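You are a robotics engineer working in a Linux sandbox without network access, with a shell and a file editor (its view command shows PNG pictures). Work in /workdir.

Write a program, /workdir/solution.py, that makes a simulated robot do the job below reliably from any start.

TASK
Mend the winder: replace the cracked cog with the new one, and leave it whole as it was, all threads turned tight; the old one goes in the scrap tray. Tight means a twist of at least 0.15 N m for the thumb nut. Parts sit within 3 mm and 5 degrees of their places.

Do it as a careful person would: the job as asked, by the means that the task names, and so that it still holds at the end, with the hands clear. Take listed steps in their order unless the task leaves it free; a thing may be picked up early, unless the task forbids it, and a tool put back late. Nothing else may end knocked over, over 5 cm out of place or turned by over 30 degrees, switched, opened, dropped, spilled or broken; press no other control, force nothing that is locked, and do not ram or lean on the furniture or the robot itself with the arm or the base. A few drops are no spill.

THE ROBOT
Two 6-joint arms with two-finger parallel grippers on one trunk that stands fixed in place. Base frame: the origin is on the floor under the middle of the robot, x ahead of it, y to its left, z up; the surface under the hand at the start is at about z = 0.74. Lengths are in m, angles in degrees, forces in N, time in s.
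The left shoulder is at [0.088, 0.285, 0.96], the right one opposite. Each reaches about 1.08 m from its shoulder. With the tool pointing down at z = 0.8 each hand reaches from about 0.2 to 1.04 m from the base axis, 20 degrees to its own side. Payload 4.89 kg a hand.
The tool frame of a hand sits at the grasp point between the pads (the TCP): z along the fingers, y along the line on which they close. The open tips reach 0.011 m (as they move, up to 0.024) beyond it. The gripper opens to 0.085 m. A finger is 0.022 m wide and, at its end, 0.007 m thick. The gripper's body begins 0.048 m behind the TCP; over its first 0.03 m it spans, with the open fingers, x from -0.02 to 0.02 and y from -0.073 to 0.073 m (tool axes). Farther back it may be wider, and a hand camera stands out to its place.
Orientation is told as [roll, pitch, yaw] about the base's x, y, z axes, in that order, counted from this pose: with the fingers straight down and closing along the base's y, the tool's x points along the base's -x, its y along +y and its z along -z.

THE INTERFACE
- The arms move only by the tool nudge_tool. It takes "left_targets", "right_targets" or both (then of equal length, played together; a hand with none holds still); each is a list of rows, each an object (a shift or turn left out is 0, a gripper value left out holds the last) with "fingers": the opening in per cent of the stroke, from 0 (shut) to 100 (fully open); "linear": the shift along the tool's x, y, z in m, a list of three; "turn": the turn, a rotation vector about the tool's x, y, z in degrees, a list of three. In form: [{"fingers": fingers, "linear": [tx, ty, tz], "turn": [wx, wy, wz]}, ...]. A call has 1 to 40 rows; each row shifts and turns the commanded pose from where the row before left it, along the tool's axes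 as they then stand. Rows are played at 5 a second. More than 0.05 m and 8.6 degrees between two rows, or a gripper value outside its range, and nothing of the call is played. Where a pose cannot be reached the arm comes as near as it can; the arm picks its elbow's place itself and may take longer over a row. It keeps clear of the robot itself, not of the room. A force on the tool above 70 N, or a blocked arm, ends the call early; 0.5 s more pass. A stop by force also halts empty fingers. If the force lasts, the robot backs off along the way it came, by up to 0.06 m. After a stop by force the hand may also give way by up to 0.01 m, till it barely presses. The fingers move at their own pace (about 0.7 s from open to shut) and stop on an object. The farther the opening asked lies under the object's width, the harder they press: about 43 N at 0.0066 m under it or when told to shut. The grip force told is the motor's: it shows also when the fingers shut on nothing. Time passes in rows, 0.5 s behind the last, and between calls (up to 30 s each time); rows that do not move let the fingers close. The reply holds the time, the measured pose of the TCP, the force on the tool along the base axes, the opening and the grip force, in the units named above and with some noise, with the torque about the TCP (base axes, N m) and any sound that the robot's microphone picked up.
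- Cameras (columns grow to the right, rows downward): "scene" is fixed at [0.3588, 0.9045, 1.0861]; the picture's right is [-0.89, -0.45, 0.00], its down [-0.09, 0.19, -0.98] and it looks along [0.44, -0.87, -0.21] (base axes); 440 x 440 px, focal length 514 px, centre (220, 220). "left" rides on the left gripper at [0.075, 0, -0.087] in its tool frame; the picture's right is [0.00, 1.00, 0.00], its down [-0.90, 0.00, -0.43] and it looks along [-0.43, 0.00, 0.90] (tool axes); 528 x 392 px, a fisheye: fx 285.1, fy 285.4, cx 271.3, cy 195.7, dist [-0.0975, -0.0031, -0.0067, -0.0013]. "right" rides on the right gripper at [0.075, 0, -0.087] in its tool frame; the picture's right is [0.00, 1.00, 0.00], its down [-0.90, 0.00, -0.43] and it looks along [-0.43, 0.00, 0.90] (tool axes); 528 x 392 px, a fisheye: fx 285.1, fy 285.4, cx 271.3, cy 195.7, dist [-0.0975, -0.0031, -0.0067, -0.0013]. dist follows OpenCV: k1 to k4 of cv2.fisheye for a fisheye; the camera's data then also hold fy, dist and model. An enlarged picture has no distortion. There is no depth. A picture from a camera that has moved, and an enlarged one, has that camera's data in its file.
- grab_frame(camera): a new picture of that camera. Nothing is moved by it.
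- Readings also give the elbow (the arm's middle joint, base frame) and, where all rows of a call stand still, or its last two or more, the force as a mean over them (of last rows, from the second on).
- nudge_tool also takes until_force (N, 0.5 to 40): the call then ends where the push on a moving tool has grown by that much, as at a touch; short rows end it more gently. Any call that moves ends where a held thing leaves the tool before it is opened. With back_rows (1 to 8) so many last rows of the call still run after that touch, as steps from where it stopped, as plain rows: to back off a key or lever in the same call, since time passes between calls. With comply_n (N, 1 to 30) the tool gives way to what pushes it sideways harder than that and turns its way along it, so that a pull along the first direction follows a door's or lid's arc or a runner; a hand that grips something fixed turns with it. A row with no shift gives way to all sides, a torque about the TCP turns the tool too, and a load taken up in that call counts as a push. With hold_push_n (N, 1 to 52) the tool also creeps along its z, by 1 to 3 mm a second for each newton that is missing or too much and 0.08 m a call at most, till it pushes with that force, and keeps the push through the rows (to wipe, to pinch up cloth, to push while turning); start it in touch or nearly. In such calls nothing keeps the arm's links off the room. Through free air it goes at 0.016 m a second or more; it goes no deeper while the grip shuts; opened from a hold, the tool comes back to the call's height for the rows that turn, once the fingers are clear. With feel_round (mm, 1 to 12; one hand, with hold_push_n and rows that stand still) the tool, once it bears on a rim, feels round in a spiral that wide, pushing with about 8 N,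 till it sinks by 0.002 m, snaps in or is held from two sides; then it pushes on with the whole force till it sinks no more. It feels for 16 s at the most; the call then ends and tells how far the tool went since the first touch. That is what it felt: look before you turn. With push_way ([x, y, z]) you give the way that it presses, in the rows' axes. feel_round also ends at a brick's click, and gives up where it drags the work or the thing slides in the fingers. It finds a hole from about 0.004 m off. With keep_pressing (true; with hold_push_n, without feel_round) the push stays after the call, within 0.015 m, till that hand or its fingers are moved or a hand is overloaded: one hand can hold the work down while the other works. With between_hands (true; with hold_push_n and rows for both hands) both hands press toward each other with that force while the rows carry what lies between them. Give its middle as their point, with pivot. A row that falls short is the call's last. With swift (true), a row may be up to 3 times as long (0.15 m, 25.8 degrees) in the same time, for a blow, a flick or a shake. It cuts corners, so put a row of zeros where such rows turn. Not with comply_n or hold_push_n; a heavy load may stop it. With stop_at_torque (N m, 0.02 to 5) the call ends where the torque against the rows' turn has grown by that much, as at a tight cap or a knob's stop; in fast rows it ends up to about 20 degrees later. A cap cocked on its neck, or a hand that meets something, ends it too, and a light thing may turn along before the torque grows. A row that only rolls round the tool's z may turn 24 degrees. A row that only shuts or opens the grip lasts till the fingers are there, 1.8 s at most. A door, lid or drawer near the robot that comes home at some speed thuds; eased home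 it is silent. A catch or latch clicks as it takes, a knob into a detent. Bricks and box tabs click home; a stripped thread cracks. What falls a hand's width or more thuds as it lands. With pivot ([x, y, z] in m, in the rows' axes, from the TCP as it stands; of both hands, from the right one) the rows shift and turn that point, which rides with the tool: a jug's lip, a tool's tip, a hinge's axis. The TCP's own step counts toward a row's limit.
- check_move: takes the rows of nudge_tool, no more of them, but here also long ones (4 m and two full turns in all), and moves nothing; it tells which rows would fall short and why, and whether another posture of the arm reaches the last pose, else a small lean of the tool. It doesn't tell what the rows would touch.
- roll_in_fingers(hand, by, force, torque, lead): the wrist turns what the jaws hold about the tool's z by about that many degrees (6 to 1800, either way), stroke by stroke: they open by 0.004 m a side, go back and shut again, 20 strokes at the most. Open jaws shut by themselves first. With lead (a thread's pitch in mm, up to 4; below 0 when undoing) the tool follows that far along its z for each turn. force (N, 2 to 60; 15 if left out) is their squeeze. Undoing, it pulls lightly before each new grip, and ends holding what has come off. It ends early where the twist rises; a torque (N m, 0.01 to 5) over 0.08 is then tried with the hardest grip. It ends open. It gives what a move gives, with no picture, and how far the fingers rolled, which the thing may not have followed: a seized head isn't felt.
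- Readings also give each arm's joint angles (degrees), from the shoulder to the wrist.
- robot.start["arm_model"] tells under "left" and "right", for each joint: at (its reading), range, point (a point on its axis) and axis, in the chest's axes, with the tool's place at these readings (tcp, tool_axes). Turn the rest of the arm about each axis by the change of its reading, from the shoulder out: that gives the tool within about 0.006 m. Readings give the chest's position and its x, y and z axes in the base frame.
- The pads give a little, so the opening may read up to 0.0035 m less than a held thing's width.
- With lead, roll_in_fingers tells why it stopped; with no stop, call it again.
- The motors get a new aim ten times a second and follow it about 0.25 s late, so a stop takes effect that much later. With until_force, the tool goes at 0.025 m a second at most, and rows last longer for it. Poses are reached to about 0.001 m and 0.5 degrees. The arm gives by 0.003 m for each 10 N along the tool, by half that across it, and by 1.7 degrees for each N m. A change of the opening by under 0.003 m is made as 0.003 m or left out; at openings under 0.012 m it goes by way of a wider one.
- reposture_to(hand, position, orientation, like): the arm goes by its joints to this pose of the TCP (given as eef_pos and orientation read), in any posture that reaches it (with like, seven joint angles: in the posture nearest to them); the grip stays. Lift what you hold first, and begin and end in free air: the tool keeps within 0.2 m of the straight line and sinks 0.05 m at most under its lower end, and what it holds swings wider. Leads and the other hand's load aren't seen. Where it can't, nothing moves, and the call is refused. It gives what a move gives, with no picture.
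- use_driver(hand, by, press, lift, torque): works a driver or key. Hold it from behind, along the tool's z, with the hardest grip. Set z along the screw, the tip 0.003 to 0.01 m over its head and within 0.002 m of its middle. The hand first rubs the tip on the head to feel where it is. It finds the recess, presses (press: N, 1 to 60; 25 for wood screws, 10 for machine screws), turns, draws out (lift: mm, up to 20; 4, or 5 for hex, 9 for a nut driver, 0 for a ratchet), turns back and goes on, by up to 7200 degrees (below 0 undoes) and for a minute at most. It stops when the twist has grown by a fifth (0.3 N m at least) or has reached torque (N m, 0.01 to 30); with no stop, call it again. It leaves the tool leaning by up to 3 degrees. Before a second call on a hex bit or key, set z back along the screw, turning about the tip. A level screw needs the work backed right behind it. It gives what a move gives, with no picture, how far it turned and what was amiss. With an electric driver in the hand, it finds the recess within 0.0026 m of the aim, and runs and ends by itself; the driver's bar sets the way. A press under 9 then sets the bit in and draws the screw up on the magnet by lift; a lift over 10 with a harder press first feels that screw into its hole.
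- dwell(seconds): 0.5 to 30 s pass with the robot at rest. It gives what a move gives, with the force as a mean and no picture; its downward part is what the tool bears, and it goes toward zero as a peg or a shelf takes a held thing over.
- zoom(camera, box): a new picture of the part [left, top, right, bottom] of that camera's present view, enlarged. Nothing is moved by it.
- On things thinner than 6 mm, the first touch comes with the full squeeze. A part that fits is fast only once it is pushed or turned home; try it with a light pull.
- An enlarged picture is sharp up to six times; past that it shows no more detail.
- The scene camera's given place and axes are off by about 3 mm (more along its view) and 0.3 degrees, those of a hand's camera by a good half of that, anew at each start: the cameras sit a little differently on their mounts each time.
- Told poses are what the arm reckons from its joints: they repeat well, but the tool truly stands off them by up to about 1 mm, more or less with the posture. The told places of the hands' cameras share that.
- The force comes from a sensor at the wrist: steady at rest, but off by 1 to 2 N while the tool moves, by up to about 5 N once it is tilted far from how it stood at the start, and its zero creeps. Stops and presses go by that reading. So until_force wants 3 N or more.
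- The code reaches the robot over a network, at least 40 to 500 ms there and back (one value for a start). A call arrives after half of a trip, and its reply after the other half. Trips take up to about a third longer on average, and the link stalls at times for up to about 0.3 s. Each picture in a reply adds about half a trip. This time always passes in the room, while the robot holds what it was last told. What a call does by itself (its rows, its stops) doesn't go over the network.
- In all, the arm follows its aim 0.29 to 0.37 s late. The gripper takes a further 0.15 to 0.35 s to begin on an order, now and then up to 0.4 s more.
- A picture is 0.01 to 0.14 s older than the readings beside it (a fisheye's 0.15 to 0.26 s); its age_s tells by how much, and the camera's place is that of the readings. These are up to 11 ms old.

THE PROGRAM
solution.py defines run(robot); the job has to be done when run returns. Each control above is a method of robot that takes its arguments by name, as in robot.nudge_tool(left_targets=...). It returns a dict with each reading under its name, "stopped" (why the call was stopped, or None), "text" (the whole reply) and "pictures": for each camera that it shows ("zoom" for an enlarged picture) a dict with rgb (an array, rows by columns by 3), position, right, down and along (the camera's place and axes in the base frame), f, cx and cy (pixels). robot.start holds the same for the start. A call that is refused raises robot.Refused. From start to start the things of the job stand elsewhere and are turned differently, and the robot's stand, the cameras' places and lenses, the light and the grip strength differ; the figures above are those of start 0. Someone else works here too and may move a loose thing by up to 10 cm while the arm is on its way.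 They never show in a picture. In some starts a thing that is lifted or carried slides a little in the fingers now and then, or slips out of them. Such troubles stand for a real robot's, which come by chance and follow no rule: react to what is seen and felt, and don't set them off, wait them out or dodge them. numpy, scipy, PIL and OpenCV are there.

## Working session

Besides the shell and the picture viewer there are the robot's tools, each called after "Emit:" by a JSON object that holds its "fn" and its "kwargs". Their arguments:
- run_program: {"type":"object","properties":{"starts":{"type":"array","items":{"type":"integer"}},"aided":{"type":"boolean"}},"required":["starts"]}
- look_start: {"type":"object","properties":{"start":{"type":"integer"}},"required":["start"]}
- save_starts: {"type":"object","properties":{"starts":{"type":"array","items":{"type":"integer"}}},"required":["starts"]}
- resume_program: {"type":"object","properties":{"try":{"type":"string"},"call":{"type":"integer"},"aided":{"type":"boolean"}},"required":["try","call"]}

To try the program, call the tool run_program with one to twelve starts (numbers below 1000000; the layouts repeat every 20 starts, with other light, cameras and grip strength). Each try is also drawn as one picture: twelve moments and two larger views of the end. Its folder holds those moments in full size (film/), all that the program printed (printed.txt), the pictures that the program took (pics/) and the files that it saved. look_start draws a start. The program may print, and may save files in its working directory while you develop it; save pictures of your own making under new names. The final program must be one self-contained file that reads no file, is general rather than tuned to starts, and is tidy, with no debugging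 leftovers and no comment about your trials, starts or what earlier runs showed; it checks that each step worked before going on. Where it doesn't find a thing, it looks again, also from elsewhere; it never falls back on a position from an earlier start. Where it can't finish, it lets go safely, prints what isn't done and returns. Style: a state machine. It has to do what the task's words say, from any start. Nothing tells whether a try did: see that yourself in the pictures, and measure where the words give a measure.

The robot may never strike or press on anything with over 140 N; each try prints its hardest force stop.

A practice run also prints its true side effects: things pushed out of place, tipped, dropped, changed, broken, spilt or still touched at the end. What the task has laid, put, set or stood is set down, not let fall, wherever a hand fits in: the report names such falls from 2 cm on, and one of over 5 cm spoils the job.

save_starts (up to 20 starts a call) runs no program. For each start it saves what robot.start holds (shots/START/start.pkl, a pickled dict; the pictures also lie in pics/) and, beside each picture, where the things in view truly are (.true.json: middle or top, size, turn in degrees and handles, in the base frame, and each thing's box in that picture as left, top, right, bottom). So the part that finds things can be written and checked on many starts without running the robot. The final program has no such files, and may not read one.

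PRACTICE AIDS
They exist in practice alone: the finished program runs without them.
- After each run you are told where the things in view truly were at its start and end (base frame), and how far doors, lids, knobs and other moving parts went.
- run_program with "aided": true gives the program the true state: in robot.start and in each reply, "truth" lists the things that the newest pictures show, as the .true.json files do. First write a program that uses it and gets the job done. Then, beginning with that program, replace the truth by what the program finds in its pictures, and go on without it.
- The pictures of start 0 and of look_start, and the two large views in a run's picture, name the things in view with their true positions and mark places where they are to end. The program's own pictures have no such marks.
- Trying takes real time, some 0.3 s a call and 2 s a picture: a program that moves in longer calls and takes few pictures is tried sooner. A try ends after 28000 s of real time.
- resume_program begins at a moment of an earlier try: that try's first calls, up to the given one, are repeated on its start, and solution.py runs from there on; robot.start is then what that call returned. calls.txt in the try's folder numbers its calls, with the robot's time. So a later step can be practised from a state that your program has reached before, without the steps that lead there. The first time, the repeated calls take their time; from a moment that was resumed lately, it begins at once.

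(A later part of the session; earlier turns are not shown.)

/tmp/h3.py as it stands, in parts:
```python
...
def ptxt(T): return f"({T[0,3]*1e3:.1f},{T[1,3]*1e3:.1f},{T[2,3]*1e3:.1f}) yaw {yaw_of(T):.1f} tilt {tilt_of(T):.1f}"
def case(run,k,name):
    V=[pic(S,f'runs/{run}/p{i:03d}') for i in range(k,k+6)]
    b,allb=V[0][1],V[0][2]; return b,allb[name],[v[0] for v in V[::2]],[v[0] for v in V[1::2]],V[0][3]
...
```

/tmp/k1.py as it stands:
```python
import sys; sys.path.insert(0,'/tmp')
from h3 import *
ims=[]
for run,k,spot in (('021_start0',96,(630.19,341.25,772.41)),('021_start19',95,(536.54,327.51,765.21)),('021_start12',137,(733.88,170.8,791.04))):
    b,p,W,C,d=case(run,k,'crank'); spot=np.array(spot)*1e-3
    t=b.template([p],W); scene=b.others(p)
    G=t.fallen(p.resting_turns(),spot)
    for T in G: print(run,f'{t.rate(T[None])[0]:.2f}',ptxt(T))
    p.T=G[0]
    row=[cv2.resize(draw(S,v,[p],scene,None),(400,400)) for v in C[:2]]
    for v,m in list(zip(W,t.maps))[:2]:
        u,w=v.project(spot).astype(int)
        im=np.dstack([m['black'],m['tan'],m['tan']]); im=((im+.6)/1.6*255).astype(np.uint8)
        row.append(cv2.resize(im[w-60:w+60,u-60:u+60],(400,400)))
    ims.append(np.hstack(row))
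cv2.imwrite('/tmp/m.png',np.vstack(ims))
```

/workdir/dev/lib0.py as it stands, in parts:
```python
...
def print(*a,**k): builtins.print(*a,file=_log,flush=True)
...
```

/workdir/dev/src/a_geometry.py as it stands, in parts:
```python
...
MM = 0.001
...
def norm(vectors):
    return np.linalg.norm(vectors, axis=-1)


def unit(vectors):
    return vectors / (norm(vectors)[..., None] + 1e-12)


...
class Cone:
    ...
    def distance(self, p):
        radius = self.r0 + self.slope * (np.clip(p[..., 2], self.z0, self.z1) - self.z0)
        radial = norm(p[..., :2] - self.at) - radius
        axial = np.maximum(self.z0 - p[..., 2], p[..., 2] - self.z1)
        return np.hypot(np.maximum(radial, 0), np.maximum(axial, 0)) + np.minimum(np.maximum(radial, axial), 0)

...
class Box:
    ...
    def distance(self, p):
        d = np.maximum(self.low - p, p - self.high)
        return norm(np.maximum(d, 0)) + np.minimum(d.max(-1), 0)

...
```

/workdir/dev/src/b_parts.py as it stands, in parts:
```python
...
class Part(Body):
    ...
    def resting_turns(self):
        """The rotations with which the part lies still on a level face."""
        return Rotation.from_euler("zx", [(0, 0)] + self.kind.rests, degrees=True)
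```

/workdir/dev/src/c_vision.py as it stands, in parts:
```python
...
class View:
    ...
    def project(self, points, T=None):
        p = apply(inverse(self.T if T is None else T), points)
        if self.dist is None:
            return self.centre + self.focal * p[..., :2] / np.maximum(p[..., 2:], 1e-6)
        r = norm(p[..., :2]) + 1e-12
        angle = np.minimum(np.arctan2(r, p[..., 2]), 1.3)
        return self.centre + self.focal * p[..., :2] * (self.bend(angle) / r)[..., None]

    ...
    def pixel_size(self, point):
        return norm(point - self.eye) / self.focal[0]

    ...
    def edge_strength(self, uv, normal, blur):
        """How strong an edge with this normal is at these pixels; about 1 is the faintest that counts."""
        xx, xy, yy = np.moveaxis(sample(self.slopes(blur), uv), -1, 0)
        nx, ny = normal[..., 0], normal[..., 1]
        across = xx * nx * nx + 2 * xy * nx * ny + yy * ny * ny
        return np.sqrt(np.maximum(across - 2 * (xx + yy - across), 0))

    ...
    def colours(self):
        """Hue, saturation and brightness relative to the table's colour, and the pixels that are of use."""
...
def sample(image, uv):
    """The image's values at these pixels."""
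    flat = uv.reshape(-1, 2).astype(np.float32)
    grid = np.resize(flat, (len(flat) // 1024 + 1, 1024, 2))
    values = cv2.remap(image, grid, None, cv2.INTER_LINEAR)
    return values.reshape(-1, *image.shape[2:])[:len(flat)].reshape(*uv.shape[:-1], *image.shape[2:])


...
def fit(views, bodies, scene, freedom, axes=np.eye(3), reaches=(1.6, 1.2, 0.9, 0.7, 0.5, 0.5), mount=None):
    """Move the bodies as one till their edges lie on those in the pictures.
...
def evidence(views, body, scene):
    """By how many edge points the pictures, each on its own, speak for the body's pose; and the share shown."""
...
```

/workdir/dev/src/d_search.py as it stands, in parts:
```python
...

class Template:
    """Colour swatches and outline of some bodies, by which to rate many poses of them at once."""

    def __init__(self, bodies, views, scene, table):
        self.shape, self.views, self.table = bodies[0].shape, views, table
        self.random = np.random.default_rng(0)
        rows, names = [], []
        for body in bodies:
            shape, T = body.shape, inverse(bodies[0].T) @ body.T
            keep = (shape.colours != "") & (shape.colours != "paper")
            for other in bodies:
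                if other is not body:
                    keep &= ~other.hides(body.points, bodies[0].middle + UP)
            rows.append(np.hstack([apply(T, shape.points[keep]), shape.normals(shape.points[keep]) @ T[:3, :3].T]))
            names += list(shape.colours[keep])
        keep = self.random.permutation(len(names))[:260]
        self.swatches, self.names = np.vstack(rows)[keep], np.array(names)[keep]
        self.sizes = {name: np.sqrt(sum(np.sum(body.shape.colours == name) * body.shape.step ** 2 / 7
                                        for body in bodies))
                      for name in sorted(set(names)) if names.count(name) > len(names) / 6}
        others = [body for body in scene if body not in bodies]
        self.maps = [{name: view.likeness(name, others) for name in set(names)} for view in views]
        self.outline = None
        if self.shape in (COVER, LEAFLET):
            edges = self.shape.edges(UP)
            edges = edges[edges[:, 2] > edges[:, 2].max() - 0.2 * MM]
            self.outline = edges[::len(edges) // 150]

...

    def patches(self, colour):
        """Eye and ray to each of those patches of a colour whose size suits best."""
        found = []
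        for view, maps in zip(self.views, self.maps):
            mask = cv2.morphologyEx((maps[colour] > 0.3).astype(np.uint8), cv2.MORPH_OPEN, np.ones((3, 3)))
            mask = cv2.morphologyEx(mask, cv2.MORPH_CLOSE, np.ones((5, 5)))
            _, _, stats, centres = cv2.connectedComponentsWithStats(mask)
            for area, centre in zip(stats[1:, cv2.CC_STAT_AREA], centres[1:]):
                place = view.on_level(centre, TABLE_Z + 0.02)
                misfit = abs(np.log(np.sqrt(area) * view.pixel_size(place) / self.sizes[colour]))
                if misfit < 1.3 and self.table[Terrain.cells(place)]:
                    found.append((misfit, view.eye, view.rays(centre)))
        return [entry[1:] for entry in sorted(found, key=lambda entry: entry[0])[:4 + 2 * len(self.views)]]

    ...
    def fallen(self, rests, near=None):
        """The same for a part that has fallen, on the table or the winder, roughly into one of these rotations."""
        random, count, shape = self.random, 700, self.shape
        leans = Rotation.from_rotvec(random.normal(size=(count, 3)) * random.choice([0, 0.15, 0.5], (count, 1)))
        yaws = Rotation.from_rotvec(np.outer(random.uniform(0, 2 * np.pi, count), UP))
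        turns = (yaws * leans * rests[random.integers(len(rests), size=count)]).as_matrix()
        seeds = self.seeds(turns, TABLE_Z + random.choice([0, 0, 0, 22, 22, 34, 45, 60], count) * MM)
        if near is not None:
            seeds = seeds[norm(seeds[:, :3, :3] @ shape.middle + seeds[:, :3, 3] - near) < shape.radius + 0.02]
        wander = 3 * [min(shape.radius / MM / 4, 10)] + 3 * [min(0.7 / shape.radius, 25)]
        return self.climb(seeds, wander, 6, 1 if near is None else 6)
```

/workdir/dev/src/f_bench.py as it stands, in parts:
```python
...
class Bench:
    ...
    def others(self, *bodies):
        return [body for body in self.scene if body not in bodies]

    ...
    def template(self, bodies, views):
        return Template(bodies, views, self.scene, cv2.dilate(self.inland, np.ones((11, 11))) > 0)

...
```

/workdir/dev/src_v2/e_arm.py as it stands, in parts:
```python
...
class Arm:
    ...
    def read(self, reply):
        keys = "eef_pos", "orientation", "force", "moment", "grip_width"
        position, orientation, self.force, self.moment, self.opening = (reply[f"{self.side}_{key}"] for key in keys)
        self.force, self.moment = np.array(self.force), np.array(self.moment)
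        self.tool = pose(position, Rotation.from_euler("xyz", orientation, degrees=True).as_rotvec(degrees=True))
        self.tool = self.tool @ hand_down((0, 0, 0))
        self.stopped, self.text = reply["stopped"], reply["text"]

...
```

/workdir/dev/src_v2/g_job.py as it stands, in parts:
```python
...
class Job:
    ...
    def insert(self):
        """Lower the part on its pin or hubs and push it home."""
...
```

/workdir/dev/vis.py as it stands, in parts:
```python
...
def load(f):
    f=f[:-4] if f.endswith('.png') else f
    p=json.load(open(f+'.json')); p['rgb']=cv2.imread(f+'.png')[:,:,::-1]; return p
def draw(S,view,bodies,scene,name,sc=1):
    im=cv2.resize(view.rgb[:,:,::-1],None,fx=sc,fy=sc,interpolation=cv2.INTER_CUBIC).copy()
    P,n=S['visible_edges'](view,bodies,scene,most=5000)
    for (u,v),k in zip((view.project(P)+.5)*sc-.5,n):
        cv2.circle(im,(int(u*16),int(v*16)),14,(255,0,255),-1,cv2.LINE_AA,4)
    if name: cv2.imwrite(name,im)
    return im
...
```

View /tmp/m.png

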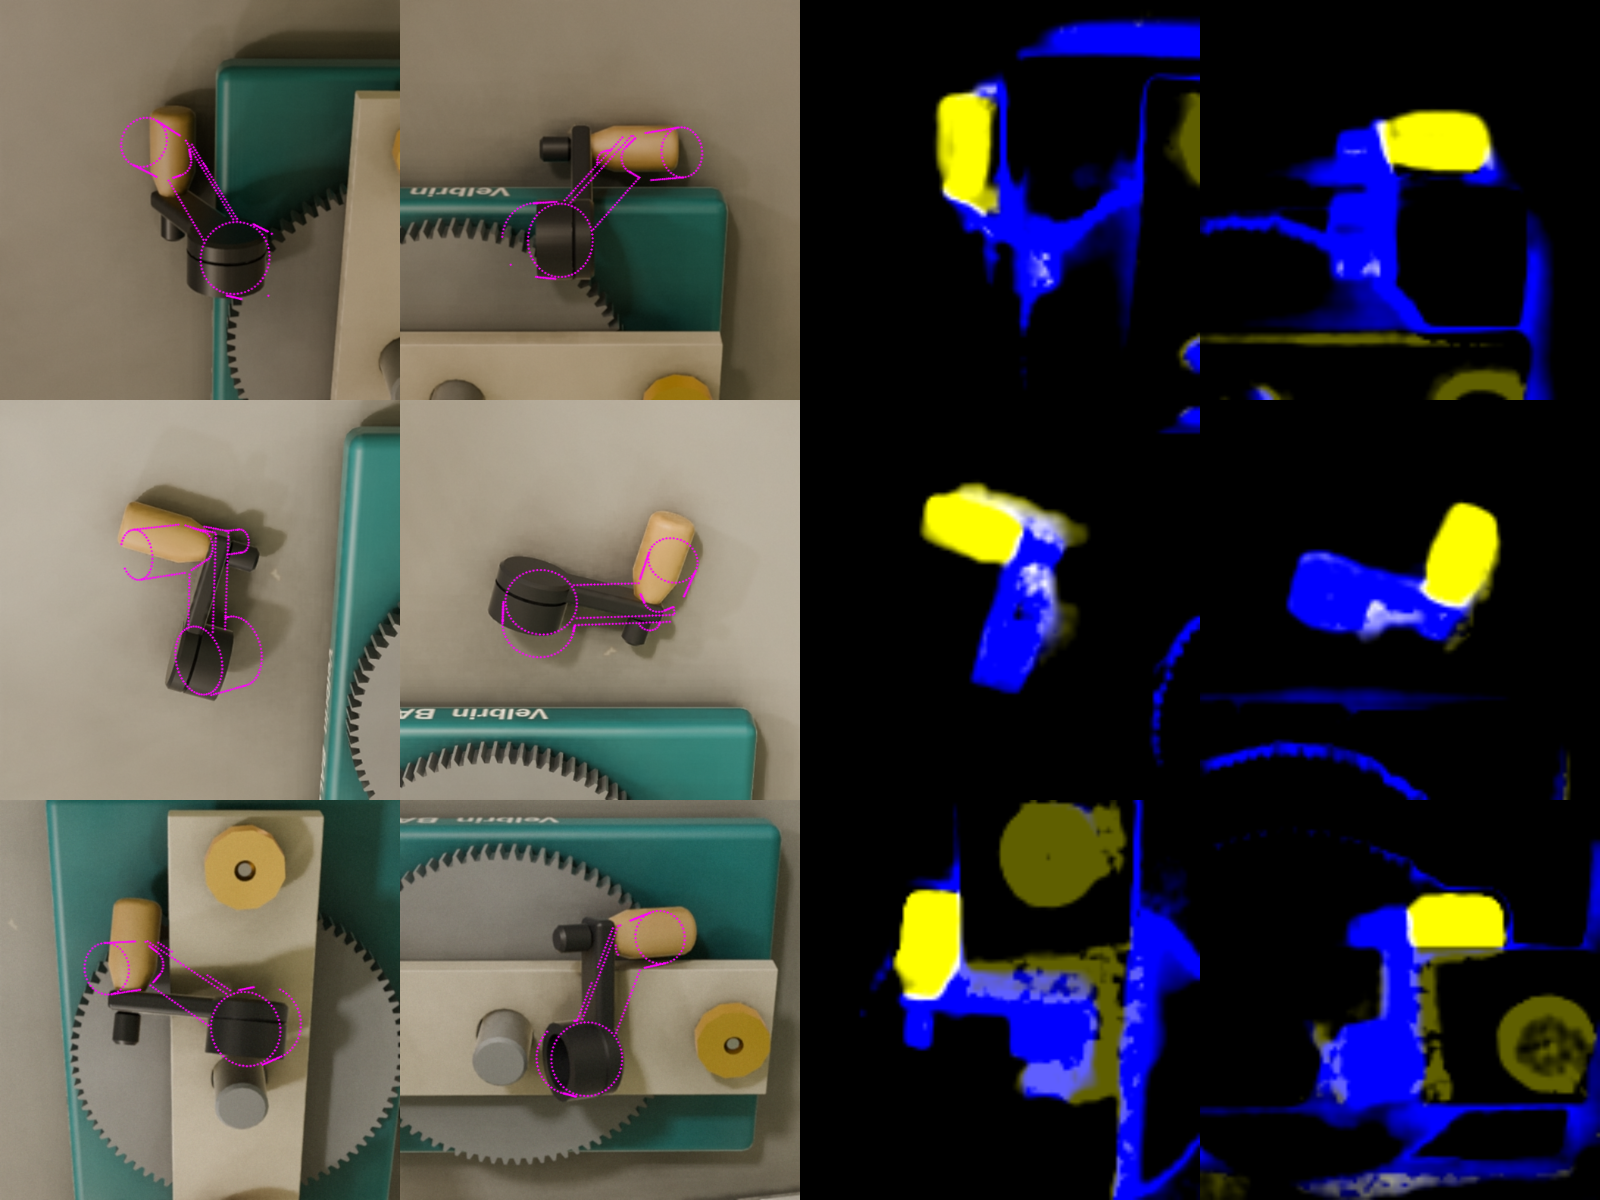

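```bash
cd /workdir; export OMP_NUM_THREADS=1 OPENBLAS_NUM_THREADS=1; cp -r dev/src dev/src_v3; cat /tmp/h1.py; cat /tmp/h7.py; cat /tmp/o_drop.py; cat dev/build.py; cat dev/ed.py; grep -h "identify" runs/0{19,20,21}*/log.txt | grep -c TRUE
```

```text
import sys,time; sys.path.insert(0,'dev')
from vis import *
exec(source('abcdefg')); S=globals()
np.set_printoptions(precision=2,suppress=True,linewidth=200)
_fit=fit; SH=[]; _t=Bench.template
def tt(s,*a): TT[0]=_t(s,*a); return TT[0]
TT=[0]; Bench.template=tt
def fit(*a,**k):
    r=_fit(*a,**k); SH.append((round(float(r),2),round(float(TT[0].rate(a[1][0].T[None])[0]),2))); return r
for s in map(int,sys.argv[1:]):
    b=Bench(); bs,tr=true_bodies(S,s)
    V=[mkview(S,f'out/sv{s}/o{i}w') for i in range(4)]
    out=f'{s}'; t0=time.time()
    for bodies,tn in ((b.winder,'base'),([b.leaflet],None),([b.tray],'tray')):
        SH.clear(); r=b.find(bodies,V)
        out+=f' | {bodies[0].name} {r} {SH}'
        if tn: out+=f" e {norm((bodies[0].T-bs[tn].T)[:2,3])*1e3:.1f} {wrap(yaw_of(bodies[0].T)-yaw_of(bs[tn].T),bodies[0].shape.period):.1f}"
    b.map_table(V)
    sp=b.spots(b.parts['new cog'],V)
    out+=f" | cog {[round(norm((x-bs['new'].middle))*1e3) for x in sp]}"
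    print(out,f'{time.time()-t0:.0f}s',flush=True)
import sys,time; sys.path.insert(0,'dev')
from vis import *
exec(source('abcdefg')); S=globals()
np.set_printoptions(precision=0,suppress=True,linewidth=200)
class R: pass
rng=np.random.default_rng(int(sys.argv[1]))
for it in range(int(sys.argv[2])):
    s=rng.integers(20)
    r=R(); r.start=pickle.load(open(f'shots/{s}/start.pkl','rb'))
    j=Job(r); b=j.bench; bs,tr=true_bodies(S,s)
    carry(b.winder,bs['base'].T); b.tray.T=bs['tray'].T; b.parts['new cog'].T=bs['new'].T
    t=tr['leaflet']; b.leaflet.T=upright([*t['centre'][:2],0.74],t['yaw']+90)@pose([-0.098,0,0])@LEAFLET_LEAN
    b.scene=b.winder+[b.tray,b.leaflet,b.parts['new cog']]
    V=[mkview(S,f'out/sv{s}/o{i}w') for i in range(4)]; b.map_table(V)
    k=rng.choice([0,0,1,2,2,3,3,5,5])
    for j.task,n in STEPS[:k]:
        p=j.part=b.parts[n]; arm=j.left; g=b.grasp(arm,p,True)
        arm.aim=arm.tool=p.T@g.T; arm.hold(p,inverse(g.T)); p.seated=False
        p.T=b.free_place(arm,g,apply(b.base.T,(0, 0.29, 0) if p.kind is COVERS else (-0.125, p.seat[1, 3], 0)),j.left); arm.held=None
    j.task,n=STEPS[k]; p=j.part=b.parts[n]; p.seated=False
    rests=p.resting_turns().as_rotvec(degrees=True); ter=Terrain(b.others(p),0)
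    while 1:
        T=upright(apply(b.base.T,(rng.uniform(-.15,.09),p.seat[1,3]+rng.uniform(-.07,.07),0)),rng.uniform(0,360))@pose(turn=rests[rng.integers(len(rests))])
        pts=apply(T,p.shape.points); T=shifted(T,ter.depth(pts)*UP); pts=apply(T,p.shape.points)
        h=ter.heights[Terrain.cells(pts)]
        if h.max()-h.min()<.003: break
    p.T=T; W=inverse(b.base.T)@T; out=f'{s} {n} at {W[:3,3]*1e3} tilt {tilt_of(T):.0f}:'; t0=time.time()
    for hop in range(5):
        g=None
        for u,arm in product((True,False),(j.left,j.right)):
            g=b.grasp(arm,p,u)
            if g: break
        if g is None: out+=' NOGRASP'; break
        if g.upright: out+=' up'; break
        off=apply(inverse(g.T),g.point)*1e3
        out+=f' [{arm.side[0]} sl{180-tilt_of(g.T):.0f} {lean_and_yaw(p.T@g.T)} x{off[0]:.0f} d{24-off[2]:.0f} pl{g.play}'
        arm.aim=arm.tool=p.T@g.T; arm.hold(p,inverse(g.T))
        T=b.free_place(arm,g,p.position,j.left); arm.held=None
        if T is None: out+=' NOPLACE]'; break
        p.T=T; out+=f' -> t{tilt_of(T):.0f} {lean_and_yaw(T@g.T)}]'
    print(out,f'{time.time()-t0:.0f}s',flush=True)
OPTS["drop"]=0.4
"""build.py [final] [opts=file.py] [resume=rundir:call]"""
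import sys,glob,pickle,base64,zlib
args=dict(a.split('=') if '=' in a else (a,1) for a in sys.argv[1:])
src=''.join(open(f).read() for f in sorted(glob.glob('/workdir/dev/src/[a-y]_*.py')))
if 'final' not in args:
    o=''
    if 'resume' in args:
        d,c=args['resume'].split(':'); snap=pickle.load(open(f'/workdir/runs/{d}/snaps.pkl','rb'))[int(c)]
        o+='OPTS["resume"]=pickle.loads(zlib.decompress(base64.b64decode("%s")))\n'%base64.b64encode(zlib.compress(pickle.dumps(snap))).decode()
        print('resume state',snap['state'],snap['part'])
    if 'opts' in args: o+=open(args['opts']).read()
    src+=open('/workdir/dev/src/z_dev.py').read().replace('#OPTS#',o)
open('/workdir/solution.py','w').write(src); compile(src,'solution.py','exec'); print(len(src.split('\n')),'lines')
def edit(p,*pairs):
    p='/workdir/dev/src/'+p
    s=open(p).read()
    for a,b in pairs:
        assert s.count(a)==1,(p,a,s.count(a))
        s=s.replace(a,b)
    open(p,'w').write(s)
178
```

```bash
cd /workdir; export OMP_NUM_THREADS=1 OPENBLAS_NUM_THREADS=1; python3 - <<'E'
import sys; sys.path.insert(0,'dev')
from ed import edit
s=open('dev/src/d_search.py').read()
a=s.index('        self.outline = None'); b=s.index('    def patches(')
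s=s[:a]+'''        rim = self.random.choice(self.shape.points, 200) + self.random.normal(size=(200, 3)) * 10 * MM
        outward = self.shape.normals(rim)
        self.rim = np.hstack([rim - self.shape.distance(rim)[:, None] * outward, outward])
        self.rim_names = self.shape.colours[norm(self.rim[:, None, :3] - self.shape.points).argmin(1)]

    def rate(self, poses, blur=1.5 * MM):
        """About 1 for a pose that suits the pictures, 0 for one out of sight and less for a wrong one."""
        turn, shift = poses[:, :3, :3].transpose(0, 2, 1), poses[:, None, :3, 3]
        points, normals = self.swatches[:, :3] @ turn + shift, self.swatches[:, 3:] @ turn
        rim, outward = self.rim[:, :3] @ turn + shift, self.rim[:, 3:] @ turn
        merit = np.zeros(len(poses))
        for view, maps in zip(self.views, self.maps):
            facing = np.maximum((unit(view.eye - points) * normals).sum(-1), 0)
            grazing = np.maximum(0.3 - abs((unit(view.eye - rim) * outward).sum(-1)), 1e-6)
            uv, edge, beyond = view.project(points), view.project(rim), view.project(rim + (2 * blur + MM) * outward)
            strength = view.edge_strength(edge, unit(beyond - edge), blur / view.pixel_size(poses[0, :3, 3]))
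            inside, outline = np.zeros(facing.shape), strength / (strength + 4) * sample(view.colours()[3] * 1.0, edge)
            for name, likeness in maps.items():
                inside[:, self.names == name] = sample(likeness, uv[:, self.names == name])
                outline[:, self.rim_names == name] -= OUTW * np.maximum(sample(likeness, beyond[:, self.rim_names == name]), 0)
            merit += INW * np.average(inside, 1, facing + 1e-9) + EDGEW * np.average(outline, 1, grazing)
        return merit / len(self.views)

'''+s[b:]
s=s.replace('class Template:','INW, EDGEW, OUTW = 0.7, 1.0, 0.7\n\n\nclass Template:')
s=s.replace('random.choice([0, 0.15, 0.5], (count, 1))','random.choice([0, 0.15, 0.5, 1.5], (count, 1))')
open('dev/src/d_search.py','w').write(s)
E
time python3 /tmp/k1.py
```

```text
021_start0 0.90 (639.1,319.7,783.4) yaw 92.0 tilt 90.8
021_start0 0.59 (657.4,319.0,759.5) yaw 88.2 tilt 109.0
021_start0 0.55 (636.1,320.0,783.1) yaw -81.8 tilt 89.0
021_start0 0.54 (636.2,339.9,773.7) yaw -63.3 tilt 96.1
021_start0 0.53 (638.1,328.2,769.8) yaw 23.7 tilt 2.4
021_start0 0.48 (636.8,320.8,778.0) yaw -79.7 tilt 47.5
021_start19 1.07 (544.5,298.8,755.1) yaw -19.2 tilt 91.1
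021_start19 0.68 (528.4,305.8,752.5) yaw -20.8 tilt 87.0
021_start19 0.68 (539.6,306.1,745.4) yaw -10.9 tilt 31.2
021_start19 0.62 (530.4,312.9,755.7) yaw -12.6 tilt 90.1
021_start19 0.56 (541.8,311.8,740.9) yaw -6.4 tilt 4.1
021_start19 0.52 (538.9,311.7,747.9) yaw -80.9 tilt 42.0
021_start12 1.03 (749.5,155.0,798.1) yaw 86.7 tilt 113.0
021_start12 0.97 (749.8,156.3,795.0) yaw 87.3 tilt 86.8
021_start12 0.96 (749.0,155.7,793.6) yaw 89.4 tilt 77.1
021_start12 0.86 (751.4,155.6,795.4) yaw 79.0 tilt 49.0
021_start12 0.79 (755.8,163.1,784.3) yaw 63.5 tilt 27.3
021_start12 0.78 (743.7,167.1,787.8) yaw 78.0 tilt 22.8
real	0m27.931s
user	0m26.549s
sys	0m0.661s
```

View /tmp/m.png

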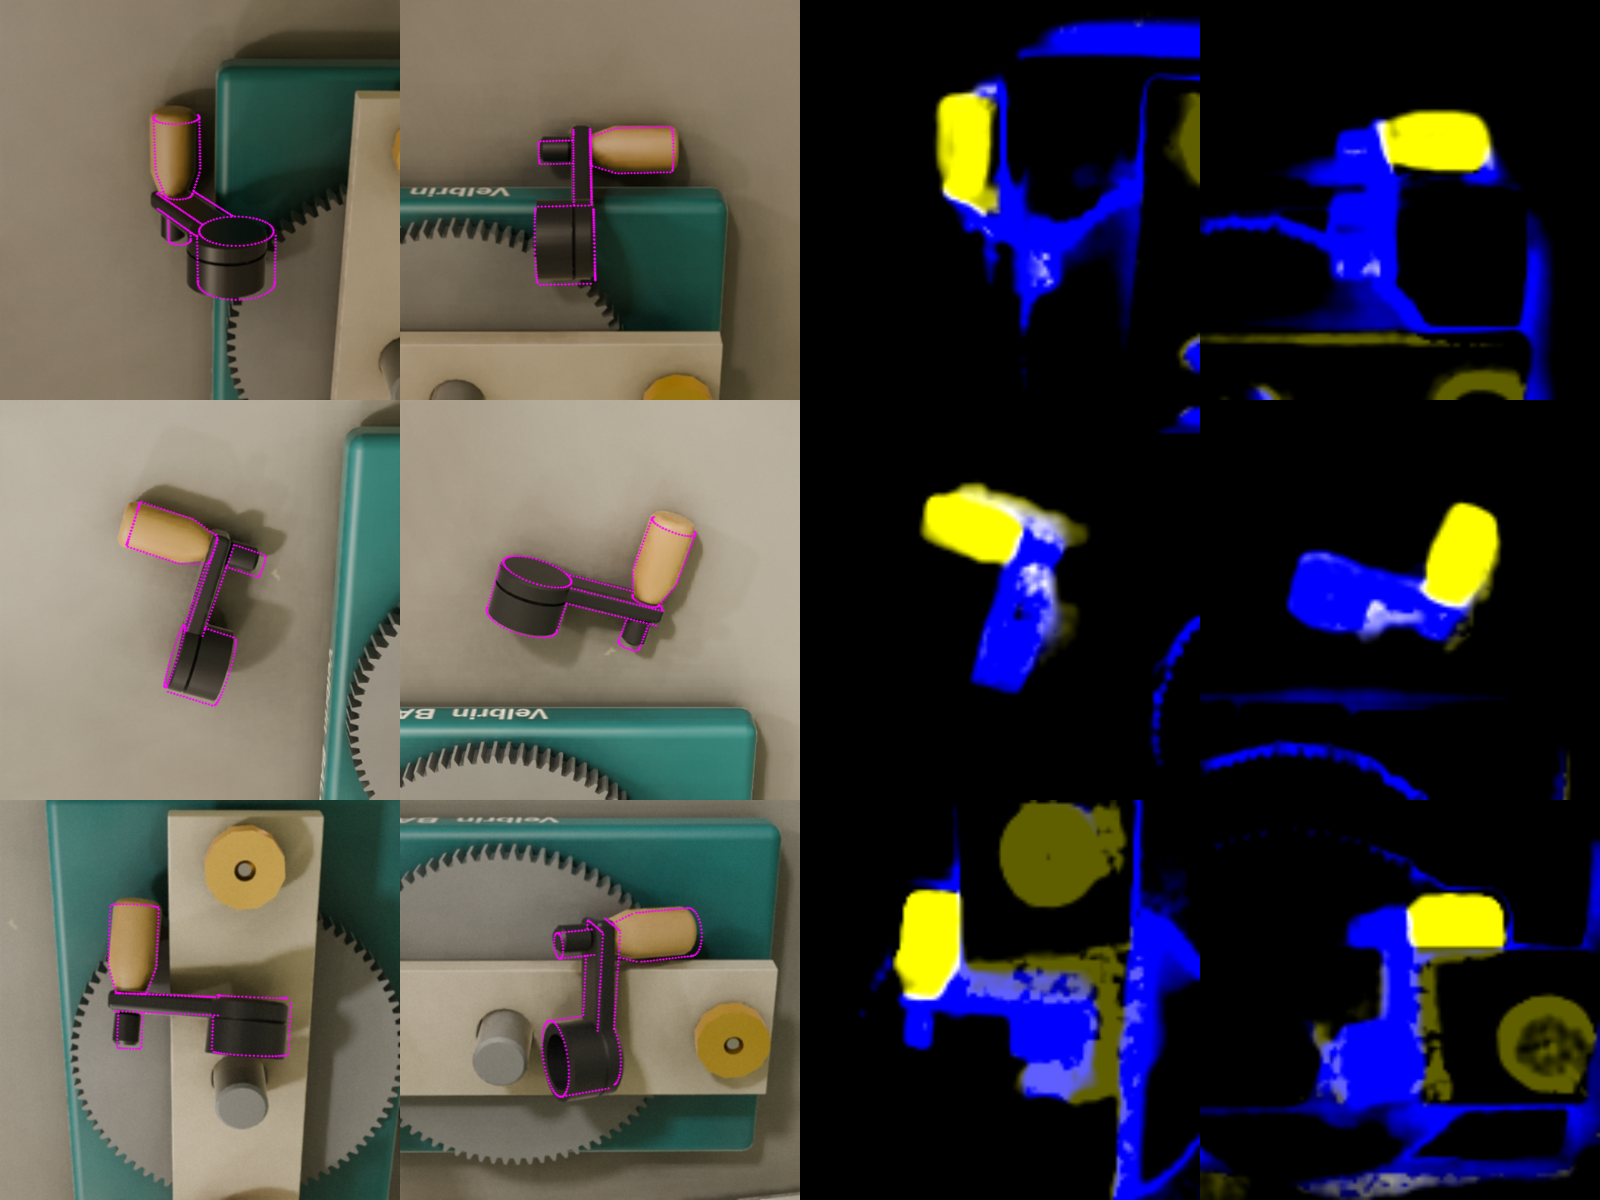

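```bash
cd /workdir; export OMP_NUM_THREADS=1 OPENBLAS_NUM_THREADS=1; cat > /tmp/k2.py <<'E'
import sys; sys.path.insert(0,'/tmp')
from h3 import *
import os
ims=[]; store=pickle.load(open('/tmp/k2.pkl','rb')) if os.path.exists('/tmp/k2.pkl') else {}
for run,k,spot in (('021_start0',96,(630.19,341.25,772.41)),('021_start19',95,(536.54,327.51,765.21)),('021_start12',137,(733.88,170.8,791.04))):
    b,p,W,C,d=case(run,k,'crank'); spot=np.array(spot)*1e-3
    scene=b.others(p)
    if run not in store: store[run]=b.template([p],W).fallen(p.resting_turns(),spot)[0]
    p.T=store[run]
    r=fit(C,[p],scene,[3,3,3,8,8,8],reaches=(4,3,2,1.6,1.2,.9,.7,.5)); print(r,evidence(C,p,scene),ptxt(p.T))
    row=[]
    for v in C:
        T=p.T; fit([v],[p],scene,[.7,.7,0,0,0,0]); 
        im=draw(S,v,[p],scene,None,2); u,w=(v.project(p.middle)*2).astype(int); p.T=T
        im=(255*(im/255)**.6).astype(np.uint8)
        row.append(cv2.getRectSubPix(im,(560,560),(int(u),int(w))))
    ims.append(np.hstack(row))
pickle.dump(store,open('/tmp/k2.pkl','wb'))
cv2.imwrite('/tmp/m.png',np.vstack(ims))
E
python3 /tmp/k2.py
```

```text
0.4309576837416481 (np.float64(137.30251572327046), np.float64(0.45306857940163925)) (637.2,319.8,784.6) yaw 91.7 tilt 90.2
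0.6168122270742358 (np.float64(350.9517283950617), np.float64(0.6818843616921237)) (545.2,299.6,752.9) yaw -17.1 tilt 89.8
0.3924914675767918 (np.float64(107.78717948717946), np.float64(0.42262477757358297)) (748.5,155.5,801.4) yaw 88.1 tilt 114.8
```

View /tmp/m.png

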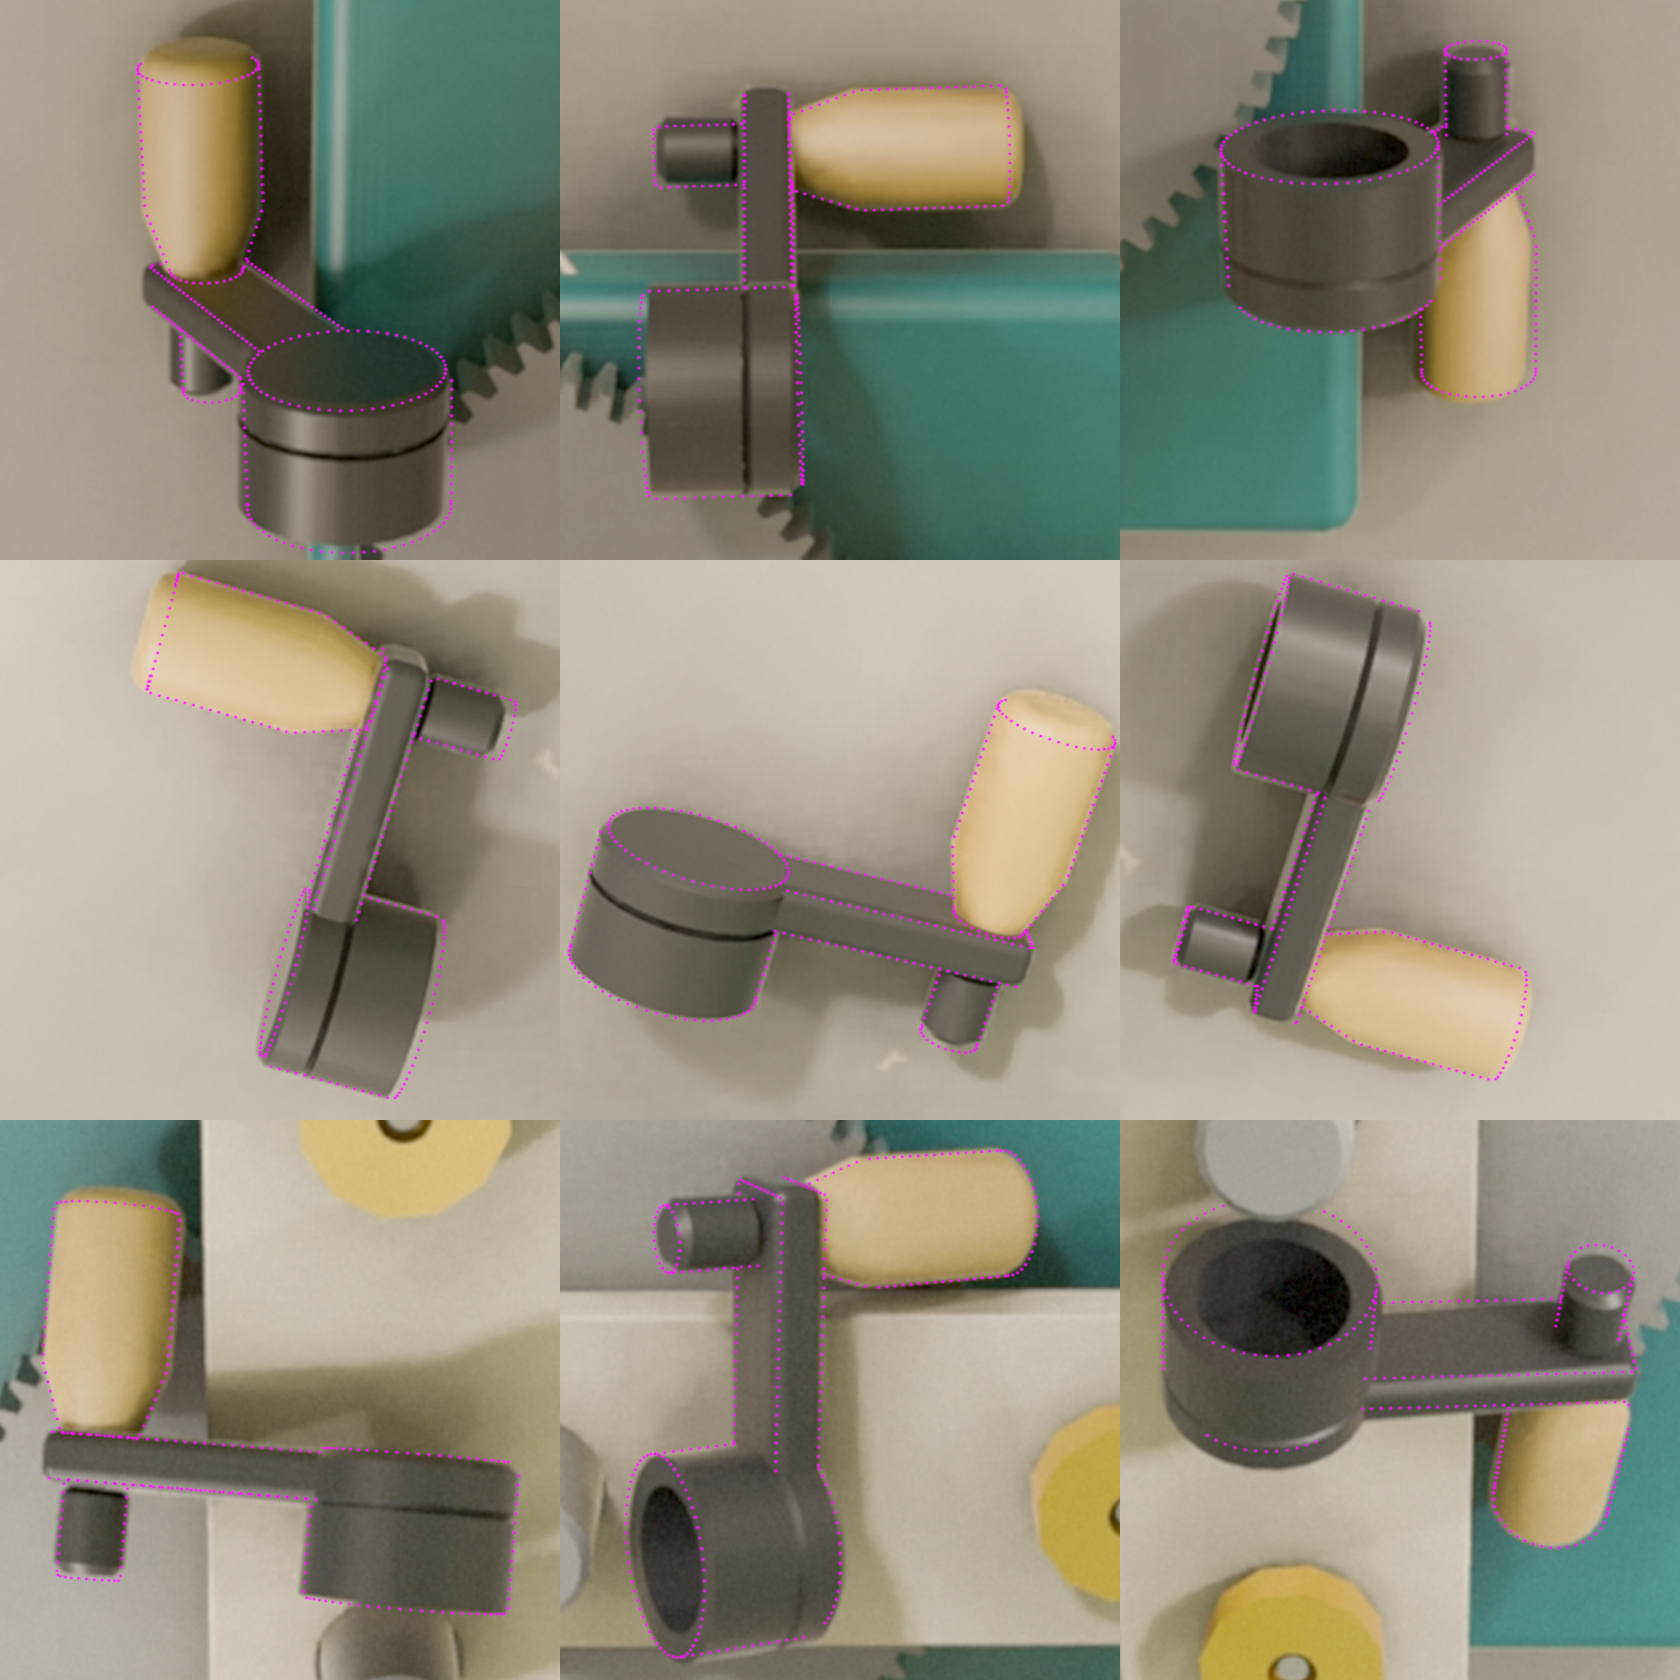

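```bash
cd /workdir; cat dev/dims.py; grep -h "measure crank\|grip " runs/021_start{4,5,7,8}/log.txt | grep -A1 "measure crank" | cut -c1-120 | head -30
```

```text
import sys; sys.path.insert(0,'dev')
from vis import *
exec(source()); S=globals()
from types import SimpleNamespace as NS
D=dict(bx=64.2,by=130.5,bz=21.2,by0=-6,nz0=1.6,bz0=2,wr=11,wz=24,pr=4,pz=50,pc=1,por=11,poz=36,poc=1,sr=3,sz=52,sc=1,
 hr=9,hz=42,hc=1.4,tr=15.6,tt=18.7,tz=10,nr=12.2,nz=9.6,nh=3,cx=24,cy=121.5,cz=9,ch=9.7,cs=3.5,
 fr=26,fz=3,k0=18.5,k1=14,kz=90,kr=15.5,kz2=93.5,kt=95,kr2=14,
 cr=13,crz=17.5,crc=1,aw=5.5,al=46,az0=12,az1=17.5,ky=40,fo=4,n0=5,n1=8,nz1=26,nz2=46.5,tx=55,trz=24.5,gy=30,cgy=-48,sy=106.5)
def shapes(d):
    d=NS(**d); o={}
    hubs=lambda:[Cone(d.hr,d.hr,10,d.hz-d.hc),Cone(d.hr,d.hr-d.hc,d.hz-d.hc,d.hz,shows='t')]
    o['base']=[Box((-d.bx,d.bx),(-d.by+d.by0,d.by+d.by0),(d.bz0,d.bz),'bt'),Cone(d.wr,d.wr,22,d.wz,y=d.cgy,shows='t'),Cone(d.pr,d.pr,24,d.pz-d.pc,y=d.cgy),Cone(d.pr,d.pr-d.pc,d.pz-d.pc,d.pz,y=d.cgy,shows='t')]
    for y in (-d.sy,d.sy): o['base']+=[Cone(d.por,d.por,22,d.poz-d.poc,y=y),Cone(d.por,d.por-d.poc,d.poz-d.poc,d.poz,y=y,shows='t'),Cone(d.sr,d.sr,36,d.sz-d.sc,y=y,shows='bs'),Cone(d.sr,d.sr-d.sc,d.sz-d.sc,d.sz,y=y,shows='t')]
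    o={k:(v,[]) for k,v in o.items()}
    o['gear']=([Cone(59,59,0,10,shows=''),*hubs()],[])
    o['cog']=o['old']=([Cone(15.2,15.2,0,9.9,shows=''),*hubs()],[teeth(24,d.tr,d.tt,d.tz)])
    o['n1']=o['n2']=([Cone(d.nr,d.nr,d.nz0,d.nz)],[circle(d.nh,d.nz)])
    o['cover']=([Box((-d.cx,d.cx),(-d.cy,d.cy),(0,d.cz))],[circle(r,d.cz,y=y) for r,y in ((d.cs,-d.sy),(d.cs,d.sy),(d.ch,d.gy),(d.ch,d.cgy))])
    o['core']=([Cone(d.fr,d.fr,0,d.fz),Cone(d.k0,d.k1,3,90,shows='s'),Cone(d.kr,d.kr,d.kz,d.kz2,shows='bts')],[])
    o['crank']=([Cone(d.cr,d.cr,0,d.crz-d.crc,shows='bs'),Cone(d.cr,d.cr-d.crc,d.crz-d.crc,d.crz,shows='t'),Box((-d.aw,d.aw),(11,d.al),(d.az0,d.az1),'bt'),Cone(d.fo,d.fo,0,12,y=d.ky,shows='bs'),Cone(d.n0,d.n1,18,d.nz1,y=d.ky,shows='bs'),Cone(d.n1,d.n1,d.nz1,d.nz2,y=d.ky,shows='ts')],[])
    o['tray']=([Box((-d.tx,d.tx),(-d.tx,d.tx),(0,4),'')],[Box((-d.tx,d.tx),(-d.tx,d.tx),(0,d.trz),'t').lines[0]])
    return o
class Lite(Shape):
    def __init__(s,so,li): s.solids,s.lines=so,li; s.middle=np.zeros(3)
P0=dict(base=(0.6515,0.16,0,0),gear=(0.6512,0.19,24,0),cog=(0.541,-0.012,0,-20),old=(0.677,-0.082,4,0),n1=(0.542,0.2,0,0),n2=(0.542,0.122,0,0),cover=(0.65,0.462,0,0),core=(0.511,0.28,0,0),crank=(0.531,0.381,0,0),tray=(0.675,-0.082,0,11))
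R='runs/016_start1/'
files=sorted(glob.glob(R+'*_[0-9][0-9]z.png'))
def tool(p): 
    T=np.eye(4); T[:3,:3]=Rotation.from_euler('xyz',p['ori'],degrees=True).as_matrix()@np.diag([-1,1,-1]); T[:3,3]=p['pos']; return T
views=[]
for f in files:
    p=load(f); v=View(p,gripper=Body('g',gripper_shape(p['w']),tool(p))); v.name=f.split('/')[-1][:-4]; views.append(v)
names=list(P0)
x=dict(D); sig={k:1.0 for k in D}
for k,v in P0.items():
    for i,s in enumerate('xyw'): x[k+'.'+s]=[v[0]*1e3,v[1]*1e3,v[3]][i]; sig[k+'.'+s]=3
for i in range(6): x[f'm{i}']=0; sig[f'm{i}']=[2,2,3,.3,.3,.3][i]
x['z']=0; sig['z']=1
for k in('hz','nz','cx','cy','cz','poz','tz'): sig[k]=0.05
x0=dict(x); keys=list(x)
def build(x):
    sh=shapes({k:x[k] for k in D})
    return [Body(k,Lite(*sh[k]),upright([x[k+'.x']*MM,x[k+'.y']*MM,0.74+(P0[k][2]+x['z'])*MM],x[k+'.w'])) for k in names]
def mount(x): m=np.array([x[f'm{i}'] for i in range(6)]); return pose(m[:3]*MM,m[3:])
def pts(bs,eye):
    P=[];A=[]
    for b in bs:
        r=b.shape.edges(apply(inverse(b.T),eye)); P.append(apply(b.T,r[:,:3])); A.append(r[:,3:]@b.T[:3,:3].T)
    return np.vstack(P),np.vstack(A)
if os.path.exists('out/dims.json'): x.update({k:v for k,v in json.load(open('out/dims.json')).items() if k in x})
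for it,reach in enumerate(eval(sys.argv[1])):
    bs=build(x); H=np.diag([sig[k]**-2. for k in keys]); g=np.array([(x0[k]-x[k])/sig[k]**2 for k in keys])
    alts=[]
    for k in keys:
        y=dict(x); y[k]+=1e-4; alts.append((build(y),mount(y)))
    res=[]
    for v in views:
        v.T=v.told@mount(x)
        near=[i for i,b in enumerate(bs) if v.sees(pts([b],v.eye)[0]).any()]
        P,A=pts([bs[i] for i in near],v.eye); s=v.sees(P,bs)&(abs((unit(P-v.eye)*A).sum(1))<.97)
        P=P[s];A=A[s]; uv=v.project(P); n=unit(v.project(P+1e-4*A)-uv)[:,::-1]*[1,-1]
        size=np.median(norm(P-v.eye))/v.focal[0]/MM; win=max(reach/size,1.5+reach)
        off,w=match_edges(v,P,n,win); res.append(np.mean((w>0)&(abs(off)<max(.35/size,.9))))
        J=np.zeros((len(P),len(keys)))
        for j,(b2,m2) in enumerate(alts):
            Q=pts([b2[i] for i in near],v.eye)[0] if keys[j][0]!='m' else None
            if Q is None: Q=P
            elif len(Q)!=len(s): continue
            else: Q=Q[s]
            J[:,j]=((v.project(Q,v.told@m2)-uv)*n).sum(1)/1e-4
        J[abs(J)>100]=0
        w=w/(1+(2*off/win)**2)**2/max(.35/size,1)**2
        H+=J.T@(J*w[:,None]); g+=J.T@(off*w)
    st=np.linalg.solve(H,g)
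    for k,s_ in zip(keys,st): x[k]+=s_
    print(it,np.round(np.mean(res),3),flush=True)
json.dump(x,open('out/dims.json','w'))
print(', '.join(f'{k}={x[k]:.2f}' for k in keys))
bs=build(x); os.makedirs('/tmp/ov',exist_ok=True)
for v in views: v.T=v.told@mount(x); draw(S,v,bs,bs,f'/tmp/ov/{v.name}.png',1.3)
    measure crank p019 True [0.77] (749.7,139.6,795.0) yaw -0.2 tilt 0.0 0.1s
    grip p021 True [0.69, 0.56, 0.46, 0.4, 0.38, 0.63] off (-0.1,0.8,0.0) yaw -0.4 tilt 0.2 0.4s
    measure crank p022 True [0.8] (629.4,140.1,740.0) yaw 0.1 tilt 0.0 0.2s
    grip p026 True [0.56, 0.54, 0.48, 0.49, 0.29, 0.57] off (-0.6,0.1,-0.1) yaw 0.0 tilt 0.5 0.4s
--
    measure crank p080 True [0.81] (629.5,139.9,740.0) yaw 0.2 tilt 0.0 0.1s
    grip p082 True [0.77, 0.51, 0.65, 0.41, 0.45, 0.73] off (0.1,0.9,0.2) yaw -0.3 tilt 0.4 0.3s
    measure crank p084 True [0.75] (748.1,139.4,795.0) yaw -0.7 tilt 0.0 0.1s
    measure crank p091 True [0.69] (748.2,139.2,795.0) yaw -0.7 tilt 0.0 0.1s
    measure crank p020 True [0.79] (699.9,290.1,795.0) yaw -0.1 tilt 0.0 0.1s
    grip p022 True [0.69, 0.52, 0.52, 0.34, 0.39, 0.6] off (-0.3,0.5,-0.0) yaw 0.1 tilt 0.1 0.3s
    measure crank p023 True [0.85] (580.1,290.1,740.0) yaw 0.0 tilt 0.0 0.1s
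    grip p027 True [0.69, 0.6, 0.49, 0.42, 0.34, 0.69] off (0.3,0.3,-0.2) yaw -0.0 tilt 0.6 0.4s
--
    measure crank p083 True [0.82] (580.0,290.2,740.0) yaw 0.1 tilt 0.0 0.1s
    grip p085 True [0.73, 0.51, 0.63, 0.43, 0.46, 0.72] off (-0.2,0.3,-0.2) yaw -0.5 tilt 0.1 0.3s
    measure crank p087 True [0.8] (698.6,290.1,795.0) yaw -0.4 tilt 0.0 0.1s
    measure crank p095 True [0.84] (698.3,290.2,795.0) yaw -0.5 tilt 0.0 0.1s
    measure crank p019 True [0.8] (700.0,90.8,795.0) yaw 0.1 tilt 0.0 0.1s
    grip p021 True [0.69, 0.5, 0.56, 0.34, 0.41, 0.65] off (0.2,0.0,-0.4) yaw -0.2 tilt 0.2 0.4s
    measure crank p022 True [0.77] (579.9,90.8,740.0) yaw 0.0 tilt 0.0 0.2s
    grip p026 True [0.61, 0.57, 0.54, 0.44, 0.28, 0.57] off (-0.3,0.7,0.6) yaw -0.0 tilt 0.5 0.4s
--
    measure crank p098 True [0.78] (580.0,90.6,740.0) yaw -0.0 tilt 0.0 0.1s
    grip p100 True [0.76, 0.48, 0.58, 0.34, 0.51, 0.71] off (0.1,0.2,-0.1) yaw 0.1 tilt 0.0 0.3s
    measure crank p102 True [0.72] (698.5,90.4,795.0) yaw -0.5 tilt 0.0 0.1s
    measure crank p109 True [0.72] (698.3,90.5,795.0) yaw -0.4 tilt 0.0 0.1s
    measure crank p019 True [0.79] (700.0,190.5,795.0) yaw -0.4 tilt 0.0 0.1s
    grip p021 True [0.61, 0.51, 0.52, 0.31, 0.36, 0.56] off (-0.0,0.5,-0.0) yaw -0.2 tilt 0.4 0.4s
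    measure crank p022 True [0.83] (579.9,191.2,740.0) yaw -0.4 tilt 0.0 0.2s
```

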